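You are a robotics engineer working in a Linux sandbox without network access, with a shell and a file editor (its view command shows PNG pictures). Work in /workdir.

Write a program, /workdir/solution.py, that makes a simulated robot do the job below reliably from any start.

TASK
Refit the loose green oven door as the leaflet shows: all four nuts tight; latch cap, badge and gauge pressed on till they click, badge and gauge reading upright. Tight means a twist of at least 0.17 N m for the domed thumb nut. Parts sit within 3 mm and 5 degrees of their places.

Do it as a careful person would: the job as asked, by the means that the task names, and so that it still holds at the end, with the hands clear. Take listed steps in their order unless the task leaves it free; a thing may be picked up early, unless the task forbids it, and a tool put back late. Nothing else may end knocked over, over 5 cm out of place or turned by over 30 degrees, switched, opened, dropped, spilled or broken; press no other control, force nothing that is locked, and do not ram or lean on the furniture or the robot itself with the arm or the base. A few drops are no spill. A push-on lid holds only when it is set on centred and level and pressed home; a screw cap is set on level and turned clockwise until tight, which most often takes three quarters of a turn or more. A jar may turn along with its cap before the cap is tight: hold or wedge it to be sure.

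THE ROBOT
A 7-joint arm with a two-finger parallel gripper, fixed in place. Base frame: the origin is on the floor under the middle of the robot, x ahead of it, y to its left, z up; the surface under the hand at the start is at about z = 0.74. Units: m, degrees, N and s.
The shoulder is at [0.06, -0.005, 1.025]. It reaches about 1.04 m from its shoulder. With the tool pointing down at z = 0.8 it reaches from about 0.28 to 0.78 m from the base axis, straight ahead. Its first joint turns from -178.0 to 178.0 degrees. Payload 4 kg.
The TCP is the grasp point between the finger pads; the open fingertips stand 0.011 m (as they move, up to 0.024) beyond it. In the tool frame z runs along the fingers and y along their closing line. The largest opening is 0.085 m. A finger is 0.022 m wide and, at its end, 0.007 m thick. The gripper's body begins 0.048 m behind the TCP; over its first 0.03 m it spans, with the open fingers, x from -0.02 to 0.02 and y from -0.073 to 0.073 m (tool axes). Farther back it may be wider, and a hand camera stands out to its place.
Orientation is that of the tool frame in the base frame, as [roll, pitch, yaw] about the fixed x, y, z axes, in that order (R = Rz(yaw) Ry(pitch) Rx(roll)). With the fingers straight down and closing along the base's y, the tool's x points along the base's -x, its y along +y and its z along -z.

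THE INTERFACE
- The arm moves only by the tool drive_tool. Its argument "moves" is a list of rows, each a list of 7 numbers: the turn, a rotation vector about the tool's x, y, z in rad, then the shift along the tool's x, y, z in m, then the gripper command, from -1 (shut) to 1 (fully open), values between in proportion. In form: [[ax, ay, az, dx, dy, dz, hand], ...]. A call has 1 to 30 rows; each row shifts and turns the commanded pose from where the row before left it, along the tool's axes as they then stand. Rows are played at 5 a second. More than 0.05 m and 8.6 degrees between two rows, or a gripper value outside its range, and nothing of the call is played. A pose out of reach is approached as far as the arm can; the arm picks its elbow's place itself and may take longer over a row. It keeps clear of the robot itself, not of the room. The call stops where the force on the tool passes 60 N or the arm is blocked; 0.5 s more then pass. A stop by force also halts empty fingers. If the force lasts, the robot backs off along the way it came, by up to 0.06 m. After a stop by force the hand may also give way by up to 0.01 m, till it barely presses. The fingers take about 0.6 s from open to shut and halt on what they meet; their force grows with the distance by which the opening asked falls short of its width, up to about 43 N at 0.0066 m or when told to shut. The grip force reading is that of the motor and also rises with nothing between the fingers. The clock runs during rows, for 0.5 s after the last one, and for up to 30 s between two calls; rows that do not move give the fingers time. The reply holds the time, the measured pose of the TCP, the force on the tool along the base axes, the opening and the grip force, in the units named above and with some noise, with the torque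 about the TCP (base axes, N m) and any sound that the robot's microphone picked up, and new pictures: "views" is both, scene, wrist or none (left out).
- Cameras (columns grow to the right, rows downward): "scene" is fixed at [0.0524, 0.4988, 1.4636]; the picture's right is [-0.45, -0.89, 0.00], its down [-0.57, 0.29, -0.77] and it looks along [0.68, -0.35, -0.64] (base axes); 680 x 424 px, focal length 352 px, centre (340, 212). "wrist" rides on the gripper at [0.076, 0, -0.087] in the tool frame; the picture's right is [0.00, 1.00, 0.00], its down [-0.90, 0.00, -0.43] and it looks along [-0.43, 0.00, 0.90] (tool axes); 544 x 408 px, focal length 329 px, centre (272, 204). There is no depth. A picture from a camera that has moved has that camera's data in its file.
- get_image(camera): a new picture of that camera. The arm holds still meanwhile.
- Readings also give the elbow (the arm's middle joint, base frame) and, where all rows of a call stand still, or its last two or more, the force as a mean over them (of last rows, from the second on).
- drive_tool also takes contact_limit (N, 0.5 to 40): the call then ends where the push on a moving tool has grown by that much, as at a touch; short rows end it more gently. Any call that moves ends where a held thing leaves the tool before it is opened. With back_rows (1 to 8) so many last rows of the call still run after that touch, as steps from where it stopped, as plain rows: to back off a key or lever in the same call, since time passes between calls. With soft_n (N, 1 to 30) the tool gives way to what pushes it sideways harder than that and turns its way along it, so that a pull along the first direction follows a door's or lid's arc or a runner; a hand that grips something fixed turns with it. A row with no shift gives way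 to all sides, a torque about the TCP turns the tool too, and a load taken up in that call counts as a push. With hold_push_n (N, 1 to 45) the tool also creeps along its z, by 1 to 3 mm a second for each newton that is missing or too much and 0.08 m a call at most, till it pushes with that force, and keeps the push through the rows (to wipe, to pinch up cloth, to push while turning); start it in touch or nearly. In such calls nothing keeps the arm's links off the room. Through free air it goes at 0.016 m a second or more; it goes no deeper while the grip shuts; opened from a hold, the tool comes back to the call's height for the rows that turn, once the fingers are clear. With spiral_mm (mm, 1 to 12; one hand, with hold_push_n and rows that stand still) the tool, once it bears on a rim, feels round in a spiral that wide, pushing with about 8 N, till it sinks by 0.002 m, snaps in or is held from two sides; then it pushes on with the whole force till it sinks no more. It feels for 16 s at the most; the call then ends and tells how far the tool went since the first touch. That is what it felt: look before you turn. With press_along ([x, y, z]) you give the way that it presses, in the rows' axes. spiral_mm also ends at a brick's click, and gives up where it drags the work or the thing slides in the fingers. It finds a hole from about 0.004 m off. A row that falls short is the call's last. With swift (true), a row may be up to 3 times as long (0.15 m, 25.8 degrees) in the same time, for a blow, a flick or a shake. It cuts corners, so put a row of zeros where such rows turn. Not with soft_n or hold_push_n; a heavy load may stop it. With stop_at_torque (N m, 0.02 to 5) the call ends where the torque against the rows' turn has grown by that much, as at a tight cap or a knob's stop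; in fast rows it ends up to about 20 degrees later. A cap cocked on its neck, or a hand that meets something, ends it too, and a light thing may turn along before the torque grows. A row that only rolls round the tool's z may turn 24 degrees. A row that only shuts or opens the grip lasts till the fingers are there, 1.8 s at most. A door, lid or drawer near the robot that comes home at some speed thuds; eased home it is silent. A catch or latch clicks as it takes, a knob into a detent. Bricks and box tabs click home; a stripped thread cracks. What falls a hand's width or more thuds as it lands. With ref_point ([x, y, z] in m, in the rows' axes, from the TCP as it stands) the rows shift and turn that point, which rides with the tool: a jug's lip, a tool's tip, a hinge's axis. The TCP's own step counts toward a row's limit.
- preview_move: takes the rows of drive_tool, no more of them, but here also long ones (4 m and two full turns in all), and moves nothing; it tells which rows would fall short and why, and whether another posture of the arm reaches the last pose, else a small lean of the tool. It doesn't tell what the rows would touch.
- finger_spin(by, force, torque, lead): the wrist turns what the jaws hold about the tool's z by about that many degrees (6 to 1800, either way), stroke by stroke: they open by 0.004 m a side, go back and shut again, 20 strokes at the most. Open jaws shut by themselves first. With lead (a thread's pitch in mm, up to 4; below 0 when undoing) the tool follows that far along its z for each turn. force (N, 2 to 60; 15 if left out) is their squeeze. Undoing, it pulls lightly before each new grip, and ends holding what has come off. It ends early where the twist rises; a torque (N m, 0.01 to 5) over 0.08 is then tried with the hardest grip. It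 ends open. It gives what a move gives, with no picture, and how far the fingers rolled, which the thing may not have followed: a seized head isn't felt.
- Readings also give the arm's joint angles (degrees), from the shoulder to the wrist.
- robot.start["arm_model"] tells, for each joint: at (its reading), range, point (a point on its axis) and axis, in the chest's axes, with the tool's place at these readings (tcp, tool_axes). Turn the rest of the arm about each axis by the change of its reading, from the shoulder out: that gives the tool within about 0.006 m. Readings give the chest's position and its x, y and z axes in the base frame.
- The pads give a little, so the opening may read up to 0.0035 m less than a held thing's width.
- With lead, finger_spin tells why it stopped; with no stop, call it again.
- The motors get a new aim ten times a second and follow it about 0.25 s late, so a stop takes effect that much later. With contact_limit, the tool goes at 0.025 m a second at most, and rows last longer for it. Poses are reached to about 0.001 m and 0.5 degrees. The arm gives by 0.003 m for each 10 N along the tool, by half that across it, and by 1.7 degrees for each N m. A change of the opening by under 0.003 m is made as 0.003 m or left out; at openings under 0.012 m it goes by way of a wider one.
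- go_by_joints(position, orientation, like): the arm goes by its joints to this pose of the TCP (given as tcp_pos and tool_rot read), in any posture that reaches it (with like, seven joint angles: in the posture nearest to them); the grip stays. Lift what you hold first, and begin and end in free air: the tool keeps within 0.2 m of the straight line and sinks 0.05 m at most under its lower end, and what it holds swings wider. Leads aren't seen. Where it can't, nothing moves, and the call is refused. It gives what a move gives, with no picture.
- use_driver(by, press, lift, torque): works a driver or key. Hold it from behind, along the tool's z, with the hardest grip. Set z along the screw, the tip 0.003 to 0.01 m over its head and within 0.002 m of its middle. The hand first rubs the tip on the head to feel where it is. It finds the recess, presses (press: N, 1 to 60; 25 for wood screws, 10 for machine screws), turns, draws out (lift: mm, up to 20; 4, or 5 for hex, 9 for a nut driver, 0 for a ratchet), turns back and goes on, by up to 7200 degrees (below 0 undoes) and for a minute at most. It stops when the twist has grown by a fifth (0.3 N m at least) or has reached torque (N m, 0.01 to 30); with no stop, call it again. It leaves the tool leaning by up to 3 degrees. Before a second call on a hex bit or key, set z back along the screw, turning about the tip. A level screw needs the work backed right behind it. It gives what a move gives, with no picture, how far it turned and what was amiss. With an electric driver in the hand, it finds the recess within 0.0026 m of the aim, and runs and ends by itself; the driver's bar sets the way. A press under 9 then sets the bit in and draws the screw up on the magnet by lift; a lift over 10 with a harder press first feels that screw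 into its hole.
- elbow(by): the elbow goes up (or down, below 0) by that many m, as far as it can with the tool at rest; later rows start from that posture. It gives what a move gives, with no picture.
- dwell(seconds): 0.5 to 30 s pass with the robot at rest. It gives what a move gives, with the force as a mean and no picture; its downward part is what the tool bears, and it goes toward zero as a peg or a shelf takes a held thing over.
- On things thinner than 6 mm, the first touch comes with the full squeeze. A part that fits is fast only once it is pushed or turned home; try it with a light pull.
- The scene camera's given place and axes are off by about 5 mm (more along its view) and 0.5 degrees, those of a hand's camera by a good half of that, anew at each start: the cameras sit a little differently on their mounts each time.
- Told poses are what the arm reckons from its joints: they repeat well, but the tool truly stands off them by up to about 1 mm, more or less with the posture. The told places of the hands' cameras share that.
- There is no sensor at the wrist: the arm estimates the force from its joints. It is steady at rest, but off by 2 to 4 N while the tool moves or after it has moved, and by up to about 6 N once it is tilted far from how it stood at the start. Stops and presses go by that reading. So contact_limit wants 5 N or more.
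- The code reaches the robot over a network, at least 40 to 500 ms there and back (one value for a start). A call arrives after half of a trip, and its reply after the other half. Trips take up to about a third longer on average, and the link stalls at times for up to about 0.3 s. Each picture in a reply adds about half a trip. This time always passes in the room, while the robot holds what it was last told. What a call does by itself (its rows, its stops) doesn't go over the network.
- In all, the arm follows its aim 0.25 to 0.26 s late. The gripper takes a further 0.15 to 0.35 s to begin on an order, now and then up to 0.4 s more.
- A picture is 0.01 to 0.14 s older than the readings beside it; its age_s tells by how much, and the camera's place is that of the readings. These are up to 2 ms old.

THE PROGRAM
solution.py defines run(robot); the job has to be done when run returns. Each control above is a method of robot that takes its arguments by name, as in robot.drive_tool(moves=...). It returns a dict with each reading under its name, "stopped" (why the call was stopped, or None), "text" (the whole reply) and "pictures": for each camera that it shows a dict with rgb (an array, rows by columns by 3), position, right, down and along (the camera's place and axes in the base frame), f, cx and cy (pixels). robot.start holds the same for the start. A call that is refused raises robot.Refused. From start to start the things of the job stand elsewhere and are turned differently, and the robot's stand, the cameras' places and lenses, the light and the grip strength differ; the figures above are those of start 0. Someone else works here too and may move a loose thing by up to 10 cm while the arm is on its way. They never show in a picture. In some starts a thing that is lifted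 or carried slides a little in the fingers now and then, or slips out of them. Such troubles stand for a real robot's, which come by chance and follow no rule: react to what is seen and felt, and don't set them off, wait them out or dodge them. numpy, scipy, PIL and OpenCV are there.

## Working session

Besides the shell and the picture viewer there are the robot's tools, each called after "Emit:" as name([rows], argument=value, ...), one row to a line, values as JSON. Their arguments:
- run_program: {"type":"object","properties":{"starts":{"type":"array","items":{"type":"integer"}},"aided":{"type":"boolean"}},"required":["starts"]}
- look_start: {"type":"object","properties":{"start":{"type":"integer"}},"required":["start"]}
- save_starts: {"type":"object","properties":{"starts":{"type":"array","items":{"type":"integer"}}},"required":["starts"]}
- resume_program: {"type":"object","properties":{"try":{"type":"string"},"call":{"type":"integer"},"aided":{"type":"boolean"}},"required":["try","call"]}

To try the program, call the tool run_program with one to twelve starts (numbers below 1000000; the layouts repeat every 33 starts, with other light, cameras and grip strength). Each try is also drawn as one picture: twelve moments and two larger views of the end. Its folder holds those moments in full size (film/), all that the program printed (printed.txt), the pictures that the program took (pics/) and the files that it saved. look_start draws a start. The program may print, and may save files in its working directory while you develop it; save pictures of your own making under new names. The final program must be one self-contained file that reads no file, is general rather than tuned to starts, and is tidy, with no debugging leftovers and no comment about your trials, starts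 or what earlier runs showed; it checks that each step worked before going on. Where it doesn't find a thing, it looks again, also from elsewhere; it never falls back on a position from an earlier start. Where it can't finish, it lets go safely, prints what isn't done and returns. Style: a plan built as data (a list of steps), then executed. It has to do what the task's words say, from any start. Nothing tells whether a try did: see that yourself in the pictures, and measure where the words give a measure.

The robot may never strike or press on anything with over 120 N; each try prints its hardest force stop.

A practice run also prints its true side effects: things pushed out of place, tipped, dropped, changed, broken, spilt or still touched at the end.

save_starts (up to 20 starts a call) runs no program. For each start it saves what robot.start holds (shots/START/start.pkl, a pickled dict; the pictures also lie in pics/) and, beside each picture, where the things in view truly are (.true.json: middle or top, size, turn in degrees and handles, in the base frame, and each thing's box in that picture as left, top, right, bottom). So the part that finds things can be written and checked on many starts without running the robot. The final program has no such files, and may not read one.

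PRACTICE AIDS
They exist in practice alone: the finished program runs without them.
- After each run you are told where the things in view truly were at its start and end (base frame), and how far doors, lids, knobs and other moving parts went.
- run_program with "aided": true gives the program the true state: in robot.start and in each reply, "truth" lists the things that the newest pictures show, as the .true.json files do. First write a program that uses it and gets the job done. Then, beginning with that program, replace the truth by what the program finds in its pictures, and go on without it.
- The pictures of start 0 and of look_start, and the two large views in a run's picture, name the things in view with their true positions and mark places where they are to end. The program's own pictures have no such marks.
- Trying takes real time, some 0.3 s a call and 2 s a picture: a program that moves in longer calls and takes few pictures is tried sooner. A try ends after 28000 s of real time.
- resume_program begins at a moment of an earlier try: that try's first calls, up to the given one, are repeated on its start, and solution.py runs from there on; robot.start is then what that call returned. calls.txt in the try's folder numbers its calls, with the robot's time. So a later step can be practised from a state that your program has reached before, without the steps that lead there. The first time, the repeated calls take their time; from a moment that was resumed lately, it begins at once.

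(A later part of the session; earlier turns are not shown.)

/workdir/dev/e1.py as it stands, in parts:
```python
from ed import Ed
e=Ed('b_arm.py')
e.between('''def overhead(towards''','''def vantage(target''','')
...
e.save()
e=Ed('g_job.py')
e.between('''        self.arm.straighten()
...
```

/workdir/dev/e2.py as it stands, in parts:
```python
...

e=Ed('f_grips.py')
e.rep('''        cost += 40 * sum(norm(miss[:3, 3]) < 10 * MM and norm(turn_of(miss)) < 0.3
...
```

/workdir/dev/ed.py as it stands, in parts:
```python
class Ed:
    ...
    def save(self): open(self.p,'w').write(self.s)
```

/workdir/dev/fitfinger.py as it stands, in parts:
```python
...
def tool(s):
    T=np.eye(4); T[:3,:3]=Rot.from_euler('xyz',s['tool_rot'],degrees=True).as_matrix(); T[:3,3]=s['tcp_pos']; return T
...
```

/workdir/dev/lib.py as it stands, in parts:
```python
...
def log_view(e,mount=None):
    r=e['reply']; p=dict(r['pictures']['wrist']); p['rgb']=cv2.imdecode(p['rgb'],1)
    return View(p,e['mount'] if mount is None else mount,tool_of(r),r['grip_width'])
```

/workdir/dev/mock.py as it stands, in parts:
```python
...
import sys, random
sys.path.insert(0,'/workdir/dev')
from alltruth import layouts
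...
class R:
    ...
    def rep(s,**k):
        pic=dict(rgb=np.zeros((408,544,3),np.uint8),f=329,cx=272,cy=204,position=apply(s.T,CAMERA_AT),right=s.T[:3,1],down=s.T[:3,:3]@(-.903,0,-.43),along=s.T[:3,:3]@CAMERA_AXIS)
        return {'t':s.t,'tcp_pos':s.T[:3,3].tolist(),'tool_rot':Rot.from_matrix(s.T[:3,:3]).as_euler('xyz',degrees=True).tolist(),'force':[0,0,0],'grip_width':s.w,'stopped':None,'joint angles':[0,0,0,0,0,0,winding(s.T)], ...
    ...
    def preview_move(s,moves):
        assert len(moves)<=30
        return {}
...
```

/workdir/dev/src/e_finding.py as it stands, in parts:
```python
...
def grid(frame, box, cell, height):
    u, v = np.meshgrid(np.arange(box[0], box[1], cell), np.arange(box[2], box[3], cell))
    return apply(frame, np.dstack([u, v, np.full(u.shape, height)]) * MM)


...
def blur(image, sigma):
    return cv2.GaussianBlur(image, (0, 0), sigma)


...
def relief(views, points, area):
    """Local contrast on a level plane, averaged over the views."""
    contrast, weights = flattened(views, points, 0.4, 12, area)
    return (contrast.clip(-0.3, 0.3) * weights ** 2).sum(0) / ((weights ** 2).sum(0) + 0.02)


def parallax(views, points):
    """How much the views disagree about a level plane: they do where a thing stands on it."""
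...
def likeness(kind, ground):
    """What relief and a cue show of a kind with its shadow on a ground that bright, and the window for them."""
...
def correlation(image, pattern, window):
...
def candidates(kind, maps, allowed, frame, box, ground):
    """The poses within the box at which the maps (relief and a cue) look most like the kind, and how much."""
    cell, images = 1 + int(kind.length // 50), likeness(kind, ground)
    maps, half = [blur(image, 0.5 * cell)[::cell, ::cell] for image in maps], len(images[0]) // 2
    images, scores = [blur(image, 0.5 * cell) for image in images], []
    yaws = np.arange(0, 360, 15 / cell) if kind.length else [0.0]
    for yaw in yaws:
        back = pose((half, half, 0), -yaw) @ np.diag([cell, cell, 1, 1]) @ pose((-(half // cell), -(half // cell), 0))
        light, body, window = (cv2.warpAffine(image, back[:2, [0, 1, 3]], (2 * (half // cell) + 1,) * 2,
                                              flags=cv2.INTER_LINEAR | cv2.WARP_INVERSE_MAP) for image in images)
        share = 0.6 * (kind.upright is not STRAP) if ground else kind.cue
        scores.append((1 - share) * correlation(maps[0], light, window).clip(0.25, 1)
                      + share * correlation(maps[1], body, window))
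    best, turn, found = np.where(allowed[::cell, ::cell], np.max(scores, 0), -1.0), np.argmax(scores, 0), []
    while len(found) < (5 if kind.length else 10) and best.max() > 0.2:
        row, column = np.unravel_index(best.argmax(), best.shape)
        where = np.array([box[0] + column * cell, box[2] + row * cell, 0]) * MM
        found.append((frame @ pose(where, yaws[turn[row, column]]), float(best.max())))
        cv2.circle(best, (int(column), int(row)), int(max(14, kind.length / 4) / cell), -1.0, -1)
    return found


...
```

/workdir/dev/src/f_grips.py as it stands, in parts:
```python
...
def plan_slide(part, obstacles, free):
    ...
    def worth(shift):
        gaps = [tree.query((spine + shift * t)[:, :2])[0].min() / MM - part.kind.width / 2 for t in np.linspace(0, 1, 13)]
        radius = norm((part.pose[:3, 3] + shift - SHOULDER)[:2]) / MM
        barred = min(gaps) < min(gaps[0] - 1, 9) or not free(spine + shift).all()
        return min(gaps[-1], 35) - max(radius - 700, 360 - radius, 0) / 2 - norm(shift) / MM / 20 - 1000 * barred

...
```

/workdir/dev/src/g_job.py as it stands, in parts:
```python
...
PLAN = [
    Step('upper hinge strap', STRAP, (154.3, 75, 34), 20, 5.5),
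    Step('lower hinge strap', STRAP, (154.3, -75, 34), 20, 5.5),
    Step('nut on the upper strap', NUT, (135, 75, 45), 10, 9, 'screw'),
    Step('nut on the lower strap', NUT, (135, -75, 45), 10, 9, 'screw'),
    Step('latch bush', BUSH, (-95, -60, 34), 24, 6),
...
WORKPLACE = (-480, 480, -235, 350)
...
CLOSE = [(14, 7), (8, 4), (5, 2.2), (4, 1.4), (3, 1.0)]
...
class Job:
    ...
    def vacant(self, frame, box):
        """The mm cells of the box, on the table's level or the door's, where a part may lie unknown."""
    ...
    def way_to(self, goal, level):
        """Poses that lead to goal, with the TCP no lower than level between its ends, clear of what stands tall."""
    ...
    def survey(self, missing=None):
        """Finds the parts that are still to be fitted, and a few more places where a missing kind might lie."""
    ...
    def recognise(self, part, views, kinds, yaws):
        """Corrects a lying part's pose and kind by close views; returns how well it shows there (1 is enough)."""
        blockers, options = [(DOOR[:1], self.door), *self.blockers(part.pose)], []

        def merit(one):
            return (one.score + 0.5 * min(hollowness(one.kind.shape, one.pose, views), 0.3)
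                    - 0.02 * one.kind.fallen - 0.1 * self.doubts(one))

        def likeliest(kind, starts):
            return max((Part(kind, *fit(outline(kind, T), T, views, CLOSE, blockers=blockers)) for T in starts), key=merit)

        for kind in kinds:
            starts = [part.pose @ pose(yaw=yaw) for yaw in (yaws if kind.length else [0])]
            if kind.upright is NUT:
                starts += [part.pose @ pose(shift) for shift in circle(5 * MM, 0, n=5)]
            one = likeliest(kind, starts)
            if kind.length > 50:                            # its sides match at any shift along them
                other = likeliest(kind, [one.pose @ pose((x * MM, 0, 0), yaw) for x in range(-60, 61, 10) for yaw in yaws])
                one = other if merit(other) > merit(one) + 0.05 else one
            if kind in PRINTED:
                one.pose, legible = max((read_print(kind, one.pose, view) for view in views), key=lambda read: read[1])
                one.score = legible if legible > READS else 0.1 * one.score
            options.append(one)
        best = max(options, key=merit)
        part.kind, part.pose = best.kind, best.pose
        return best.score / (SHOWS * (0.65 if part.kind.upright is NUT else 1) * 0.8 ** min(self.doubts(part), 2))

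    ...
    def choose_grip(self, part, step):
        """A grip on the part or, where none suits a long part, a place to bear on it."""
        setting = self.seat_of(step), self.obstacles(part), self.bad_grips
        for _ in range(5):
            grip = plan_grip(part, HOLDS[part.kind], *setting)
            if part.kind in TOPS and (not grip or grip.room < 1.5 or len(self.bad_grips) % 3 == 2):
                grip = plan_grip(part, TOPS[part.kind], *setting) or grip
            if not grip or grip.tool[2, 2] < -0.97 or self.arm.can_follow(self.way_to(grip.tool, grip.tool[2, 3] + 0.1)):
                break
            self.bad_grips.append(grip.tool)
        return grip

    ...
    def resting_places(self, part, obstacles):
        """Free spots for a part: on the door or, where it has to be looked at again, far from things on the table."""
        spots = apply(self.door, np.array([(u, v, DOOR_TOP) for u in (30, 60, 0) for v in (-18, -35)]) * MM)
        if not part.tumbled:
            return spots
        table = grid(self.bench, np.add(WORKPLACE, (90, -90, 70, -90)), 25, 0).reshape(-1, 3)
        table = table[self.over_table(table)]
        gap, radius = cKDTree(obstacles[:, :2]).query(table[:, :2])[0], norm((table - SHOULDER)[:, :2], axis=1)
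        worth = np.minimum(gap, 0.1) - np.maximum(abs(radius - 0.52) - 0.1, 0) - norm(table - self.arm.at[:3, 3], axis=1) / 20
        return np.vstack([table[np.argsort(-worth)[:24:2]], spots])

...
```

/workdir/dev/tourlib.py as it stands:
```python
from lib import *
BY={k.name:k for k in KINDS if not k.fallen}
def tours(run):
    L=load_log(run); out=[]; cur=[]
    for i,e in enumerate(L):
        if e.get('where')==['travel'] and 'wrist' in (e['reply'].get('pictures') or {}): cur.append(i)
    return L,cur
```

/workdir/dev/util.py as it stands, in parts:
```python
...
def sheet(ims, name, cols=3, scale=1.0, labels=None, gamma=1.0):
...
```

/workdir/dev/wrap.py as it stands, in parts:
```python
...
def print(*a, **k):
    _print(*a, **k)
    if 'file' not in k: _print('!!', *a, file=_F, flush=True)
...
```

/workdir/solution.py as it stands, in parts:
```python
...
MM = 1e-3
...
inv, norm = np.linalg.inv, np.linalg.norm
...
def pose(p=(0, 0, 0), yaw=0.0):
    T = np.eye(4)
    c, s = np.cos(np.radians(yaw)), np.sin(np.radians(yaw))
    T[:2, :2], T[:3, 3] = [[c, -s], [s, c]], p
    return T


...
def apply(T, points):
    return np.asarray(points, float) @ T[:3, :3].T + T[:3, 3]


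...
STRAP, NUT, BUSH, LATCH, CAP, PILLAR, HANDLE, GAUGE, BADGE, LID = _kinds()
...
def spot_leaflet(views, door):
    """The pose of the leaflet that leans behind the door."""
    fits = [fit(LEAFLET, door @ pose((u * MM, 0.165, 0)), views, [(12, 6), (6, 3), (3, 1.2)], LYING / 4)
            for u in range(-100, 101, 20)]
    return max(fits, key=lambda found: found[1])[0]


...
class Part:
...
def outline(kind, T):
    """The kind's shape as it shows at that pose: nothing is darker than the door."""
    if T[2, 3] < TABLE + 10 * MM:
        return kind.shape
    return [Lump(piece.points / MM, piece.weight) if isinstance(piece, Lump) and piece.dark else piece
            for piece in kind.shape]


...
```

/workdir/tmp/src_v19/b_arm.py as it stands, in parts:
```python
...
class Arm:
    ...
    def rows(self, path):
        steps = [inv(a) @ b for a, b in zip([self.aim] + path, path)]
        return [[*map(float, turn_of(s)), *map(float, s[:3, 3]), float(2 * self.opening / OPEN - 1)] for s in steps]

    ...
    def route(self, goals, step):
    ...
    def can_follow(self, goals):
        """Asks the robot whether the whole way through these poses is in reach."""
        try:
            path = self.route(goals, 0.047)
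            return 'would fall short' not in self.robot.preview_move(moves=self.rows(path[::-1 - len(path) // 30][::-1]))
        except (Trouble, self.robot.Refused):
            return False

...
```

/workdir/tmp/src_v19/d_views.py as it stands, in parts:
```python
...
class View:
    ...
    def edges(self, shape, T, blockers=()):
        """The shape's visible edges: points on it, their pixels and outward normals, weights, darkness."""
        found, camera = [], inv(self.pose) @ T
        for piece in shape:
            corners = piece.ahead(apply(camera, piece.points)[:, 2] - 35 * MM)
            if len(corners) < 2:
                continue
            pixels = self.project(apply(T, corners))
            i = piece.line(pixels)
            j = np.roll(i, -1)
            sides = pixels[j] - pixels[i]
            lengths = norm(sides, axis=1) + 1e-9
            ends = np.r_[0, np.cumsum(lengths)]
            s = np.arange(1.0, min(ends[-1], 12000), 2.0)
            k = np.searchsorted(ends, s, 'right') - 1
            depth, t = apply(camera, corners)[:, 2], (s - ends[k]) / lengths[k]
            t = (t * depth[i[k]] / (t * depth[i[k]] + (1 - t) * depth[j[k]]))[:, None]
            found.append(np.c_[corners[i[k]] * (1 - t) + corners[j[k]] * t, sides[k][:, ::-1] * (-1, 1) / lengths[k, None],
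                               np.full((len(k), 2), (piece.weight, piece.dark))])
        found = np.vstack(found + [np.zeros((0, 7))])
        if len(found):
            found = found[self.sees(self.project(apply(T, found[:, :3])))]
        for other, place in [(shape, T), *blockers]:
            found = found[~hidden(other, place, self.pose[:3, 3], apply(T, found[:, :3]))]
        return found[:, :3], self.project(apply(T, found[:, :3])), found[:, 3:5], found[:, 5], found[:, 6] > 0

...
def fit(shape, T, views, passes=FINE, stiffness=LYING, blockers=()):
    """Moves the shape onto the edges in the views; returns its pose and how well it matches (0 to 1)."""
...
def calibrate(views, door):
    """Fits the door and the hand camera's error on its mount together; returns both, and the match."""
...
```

```bash
cd /workdir/dev; cat > /tmp/e6.py <<'EOF'
import sys; sys.path.insert(0,'/workdir/dev')
from ed import Ed
Ed('b_arm.py').rep("""            path = self.route(goals, 0.047)
            return 'would fall short' not in self.robot.preview_move(moves=self.rows(path[::-1 - len(path) // 30][::-1]))
""","""            path = self.route(goals, 0.047)
            thinned = path[::-1 - len(path) // 30][::-1]
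            return 'would fall short' not in self.robot.preview_move(moves=self.rows(thinned))
""").save()
Ed('d_views.py').rep("""            found.append(np.c_[corners[i[k]] * (1 - t) + corners[j[k]] * t, sides[k][:, ::-1] * (-1, 1) / lengths[k, None],
                               np.full((len(k), 2), (piece.weight, piece.dark))])
""","""            points, normals = corners[i[k]] * (1 - t) + corners[j[k]] * t, sides[k][:, ::-1] * (-1, 1)
            found.append(np.c_[points, normals / lengths[k, None], np.full((len(k), 2), (piece.weight, piece.dark))])
""").save()
Ed('f_grips.py').rep("""        gaps = [tree.query((spine + shift * t)[:, :2])[0].min() / MM - part.kind.width / 2 for t in np.linspace(0, 1, 13)]
""","""        gaps = [tree.query((spine + shift * t)[:, :2])[0].min() / MM - part.kind.width / 2
                for t in np.linspace(0, 1, 13)]
""").save()
Ed('g_job.py').rep("""            return max((Part(kind, *fit(outline(kind, T), T, views, CLOSE, blockers=blockers)) for T in starts), key=merit)
""","""            fits = [fit(outline(kind, T), T, views, CLOSE, blockers=blockers) for T in starts]
            return max((Part(kind, *found) for found in fits), key=merit)
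""").rep("""                other = likeliest(kind, [one.pose @ pose((x * MM, 0, 0), yaw) for x in range(-60, 61, 10) for yaw in yaws])
""","""                shifts = [pose((x * MM, 0, 0), yaw) for x in range(-60, 61, 10) for yaw in yaws]
                other = likeliest(kind, one.pose @ np.array(shifts))
""").rep("""            if not grip or grip.tool[2, 2] < -0.97 or self.arm.can_follow(self.way_to(grip.tool, grip.tool[2, 3] + 0.1)):
                break
""","""            leaning = grip and grip.tool[2, 2] > -0.97
            if not leaning or self.arm.can_follow(self.way_to(grip.tool, grip.tool[2, 3] + 0.1)):
                break
""").rep("""        worth = np.minimum(gap, 0.1) - np.maximum(abs(radius - 0.52) - 0.1, 0) - norm(table - self.arm.at[:3, 3], axis=1) / 20
""","""        way = norm(table - self.arm.at[:3, 3], axis=1)
        worth = np.minimum(gap, 0.1) - np.maximum(abs(radius - 0.52) - 0.1, 0) - way / 20
""").save()
EOF
python /tmp/e6.py; cat > /tmp/t5.py <<'EOF'
import sys; sys.path.insert(0,'/workdir/dev')
from tourlib import *
L,idx=tours('029_start378'); FORM={v:k for k,v in list(globals().items()) if isinstance(v,Kind)}
job=Job.__new__(Job); job.door=job.bench=L[20]['door']; job.held=None; job.doubted=[]; job.fitted=[]; job.loose=[]; job.tumbled=set()
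def show(P): return [(FORM[p.kind],(apply(inv(job.door),p.pose[:3,3])*1000).round()[:2].astype(int).tolist(),round(float(p.score),2)) for p in P]
for group,fitted,tumbled in (([2,3,4,5,7,8,9,10,12,13,14],0,set()),([244,245,246,247,248,249,250,251,253,255,257],11,set()),([261,262,263,264,266,267,268,269,271,273,274],11,{NUT})):
    views=[log_view(L[i],np.eye(4)) for i in group]; door,mount,m=calibrate(views,job.door)
    if not fitted: job.leaflet=spot_leaflet(views,door)
    else: job.loose=[p for p in job.loose if p.kind in (GAUGE,BADGE,LID) or (p.kind is NUT and norm(p.pose[:2,3]-(.525,-.335))<.02 and not tumbled)]
    job.tour=lambda:views; job.fitted=PLAN[:fitted]; job.tumbled=tumbled; t=time.time()
    job.survey(NUT if fitted else None); print(show(job.loose),'\n  hunches',show(job.hunches),'%.0fs'%(time.time()-t))
EOF
python /tmp/t5.py; ./build.sh dev "[2,3,10,11]"; cd /workdir/tmp; for l in 4 18; do python ../dev/mock.py $l; done; cd ../dev; ./build.sh final; awk 'length>120' ../solution.py
```

```text
[('STRAP', [324, 62], 1.29), ('BADGE', [-259, -147], 1.28), ('CAP', [-39, -186], 1.28), ('PILLAR', [-399, 62], 1.24), ('STRAP', [236, -30], 1.21), ('GAUGE', [-401, -87], 1.21), ('HANDLE', [-251, 77], 1.2), ('BUSH', [-183, -169], 1.19), ('LATCH', [-316, 136], 1.19), ('LID', [432, -96], 1.09), ('LID', [431, -25], 1.02), ('NUT', [385, -39], 0.97), ('NUT', [343, -70], 0.9), ('NUT', [229, -185], 0.78), ('NUT', [253, 103], 0.75)] 
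  hunches [] 12s
[('GAUGE', [-401, -87], 1.29), ('BADGE', [-259, -147], 1.28), ('LID', [432, -96], 1.09), ('LID', [431, -25], 1.02), ('NUT', [253, 103], 0.75)] 
  hunches [('NUT', [317, -113], 0.55), ('NUT', [401, -235], 0.54), ('NUT', [365, 39], 0.54)] 6s
[('BADGE', [-258, -147], 1.31), ('GAUGE', [-401, -87], 1.29), ('LID', [432, -96], 1.09), ('LID', [432, -25], 1.03), ('NUT', [-8, -230], 0.61)] 
  hunches [('NUT', [396, -233], 0.57), ('NUT', [337, 30], 0.56), ('NUT', [-95, -228], 0.56)] 16s
1819 ../solution.py
The door is refitted.
The door is refitted.
1755 ../solution.py
```

```bash
cd /workdir/dev; sed -i 's/while len(found) < (5 if kind.length else 10) and best.max() > 0.2:/while len(found) < (5 if kind.length else 24 if kind is NUT else 10) and best.max() > 0.2:/' src/e_finding.py; python /tmp/t5.py; ls /workdir/dev /workdir/tmp/*.pkl | tr '\n' ' '
```

```text
[('STRAP', [324, 62], 1.29), ('BADGE', [-259, -147], 1.28), ('CAP', [-39, -186], 1.28), ('PILLAR', [-399, 62], 1.24), ('STRAP', [236, -30], 1.21), ('GAUGE', [-401, -87], 1.21), ('HANDLE', [-251, 77], 1.2), ('BUSH', [-183, -169], 1.19), ('LATCH', [-316, 136], 1.19), ('LID', [432, -96], 1.09), ('LID', [431, -25], 1.02), ('NUT', [385, -39], 0.97), ('NUT', [343, -70], 0.9), ('NUT', [229, -185], 0.78), ('NUT', [253, 103], 0.75)] 
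  hunches [] 13s
[('GAUGE', [-401, -87], 1.29), ('BADGE', [-259, -147], 1.28), ('LID', [432, -96], 1.09), ('LID', [431, -25], 1.02), ('NUT', [253, 103], 0.75)] 
  hunches [('NUT', [348, -147], 0.56), ('NUT', [88, -235], 0.55), ('NUT', [317, -113], 0.55)] 6s
[('BADGE', [-258, -147], 1.31), ('GAUGE', [-401, -87], 1.29), ('LID', [432, -96], 1.09), ('LID', [432, -25], 1.03), ('NUT', [-8, -230], 0.61)] 
  hunches [('NUT', [-425, -232], 0.59), ('NUT', [-386, -227], 0.57), ('NUT', [396, -233], 0.57)] 17s
/workdir/tmp/c16.pkl /workdir/tmp/drops.pkl /workdir/tmp/fs.pkl /workdir/tmp/grips.pkl /workdir/tmp/layouts.pkl /workdir/tmp/log.pkl /workdir/tmp/print.pkl /workdir/tmp/r16.pkl /workdir/tmp/recs.pkl /workdir/tmp/shift.pkl /workdir/tmp/t16.pkl  /workdir/dev: a.py alltruth.py ba.py base.py build.sh bx.sh c16.py cal.pkl cand.pkl collect.py core.py data.py door0.py door8.pkl door8b.pkl doors.pkl drops.py e1.py e2.py e3.py e4.py e_finding_old.txt ed.py ev.sh exp1.py exp2.py exp3.py exp4.py exp5.py exp6.py fitdoor.py fitdoor2.py fitfinger.py fitparts.py lay.py lib.py log.txt mock.py r16.py rel.pkl show.sh src t16.py t_188.py t_asg.py t_cal.py t_dbg.py t_det.py t_dis.py t_drop.py t_dv.py t_fing.py t_fs.py t_fs2.py t_grip.py t_hand.py t_hand2.py t_leaf.py t_nt.py t_nut.py t_nut2.py t_nutv.py t_nv.py t_plan.py t_print.py t_rel.py t_rel2.py t_sh.py t_shift.py t_skew.py t_skew2.py t_v.py t_var.py t_ver.py t_ver2.py t_x.py t_y.py tourlib.py util.py ver.pkl wrap.py 
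```

```bash
cd /workdir/dev; cat > /tmp/t6.py <<'EOF'
import sys; sys.path.insert(0,'/workdir/dev')
from tourlib import *
L,idx=tours('029_start378')
job=Job.__new__(Job); job.door=job.bench=L[20]['door']; job.held=None; job.doubted=[]; job.fitted=PLAN[:11]; job.loose=[]; job.tumbled=set()
views=[log_view(L[i],np.eye(4)) for i in [261,262,263,264,266,267,268,269,271,273,274]]; door,mount,m=calibrate(views,job.door); job.leaflet=spot_leaflet(views,door)
box=WORKPLACE; floor=grid(door,box,1.0,0); rel=relief(views,grid(door,box,1.0,8),np.ones(floor.shape[:2],bool)); par=parallax(views,floor); vac=job.vacant(door,box)
light,body,window=[blur(i,.5) for i in likeness(NUT,0)]
a=correlation(blur(rel,.5),light,window); b=correlation(blur(par,.5),body,window); s=.4*a.clip(.25,1)+.6*b
r,c=105+235,258+480; print(a[r-6:r+7,c-8:c+7].max(),b[r-6:r+7,c-8:c+7].max(),s[r-6:r+7,c-8:c+7].max(),vac[r,c])
C=candidates(NUT,(rel,par),vac,door,box,0); print([((apply(inv(door),T[:3,3])*1000).round()[:2].astype(int).tolist(),round(l,2)) for T,l in C])
g=lambda im:np.dstack([(im.clip(0,1)*255).astype(np.uint8)[::-1]]*3)
sheet([g((rel/.6+.5)*(.6+.4*vac)),g(par*(.6+.4*vac))],'a',cols=1)
EOF
python /tmp/t6.py
```

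```text
0.25772935 0.52162176 0.41297308 1
[([-466, 253], 0.55), ([-414, -74], 0.52), ([-95, -228], 0.49), ([433, -41], 0.49), ([-33, 135], 0.48), ([337, 30], 0.48), ([-460, -159], 0.47), ([-464, -77], 0.46), ([434, -110], 0.46), ([396, -233], 0.46), ([-462, 39], 0.45), ([-8, -230], 0.45), ([-425, -232], 0.45), ([-108, 156], 0.45), ([474, 259], 0.45), ([-467, 136], 0.45), ([-68, 153], 0.44), ([278, -235], 0.44), ([-230, 146], 0.44), ([431, -15], 0.44), ([-247, 32], 0.43), ([-388, -102], 0.43), ([19, -193], 0.43), ([-202, 137], 0.43)]
```

View /workdir/tmp/a.png

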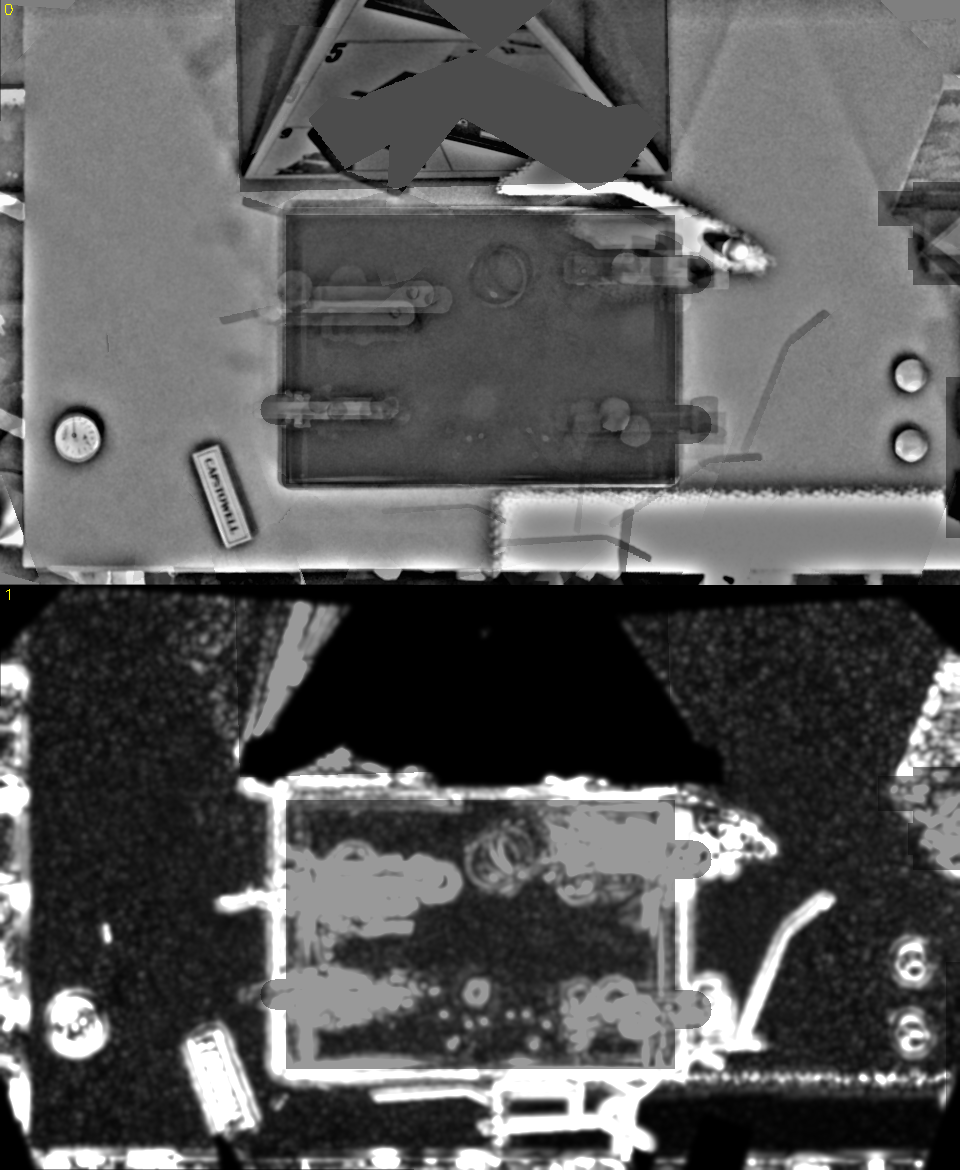

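```bash
cd /workdir/dev; cat build.sh; ./build.sh final; wc -l /workdir/solution.py; ls /workdir/runs | tail -15; nproc
```

```text
#!/bin/bash
# usage: build.sh final | build.sh dev "QUICK list"
cd /workdir/dev
cat src/*.py > ../solution.py
if [ "$1" = dev ]; then echo "QUICK = $2" >> ../solution.py; cat wrap.py >> ../solution.py; fi
python -c "import ast;ast.parse(open('/workdir/solution.py').read())" && wc -l ../solution.py
1755 ../solution.py
1755 /workdir/solution.py
028_start351
028_start354
028_start355
029_start363
029_start371
029_start378
029_start379
029_start384
029_start386
029_start389
029_start390
029_start391
029_start392
029_start393
029_start394
2
```

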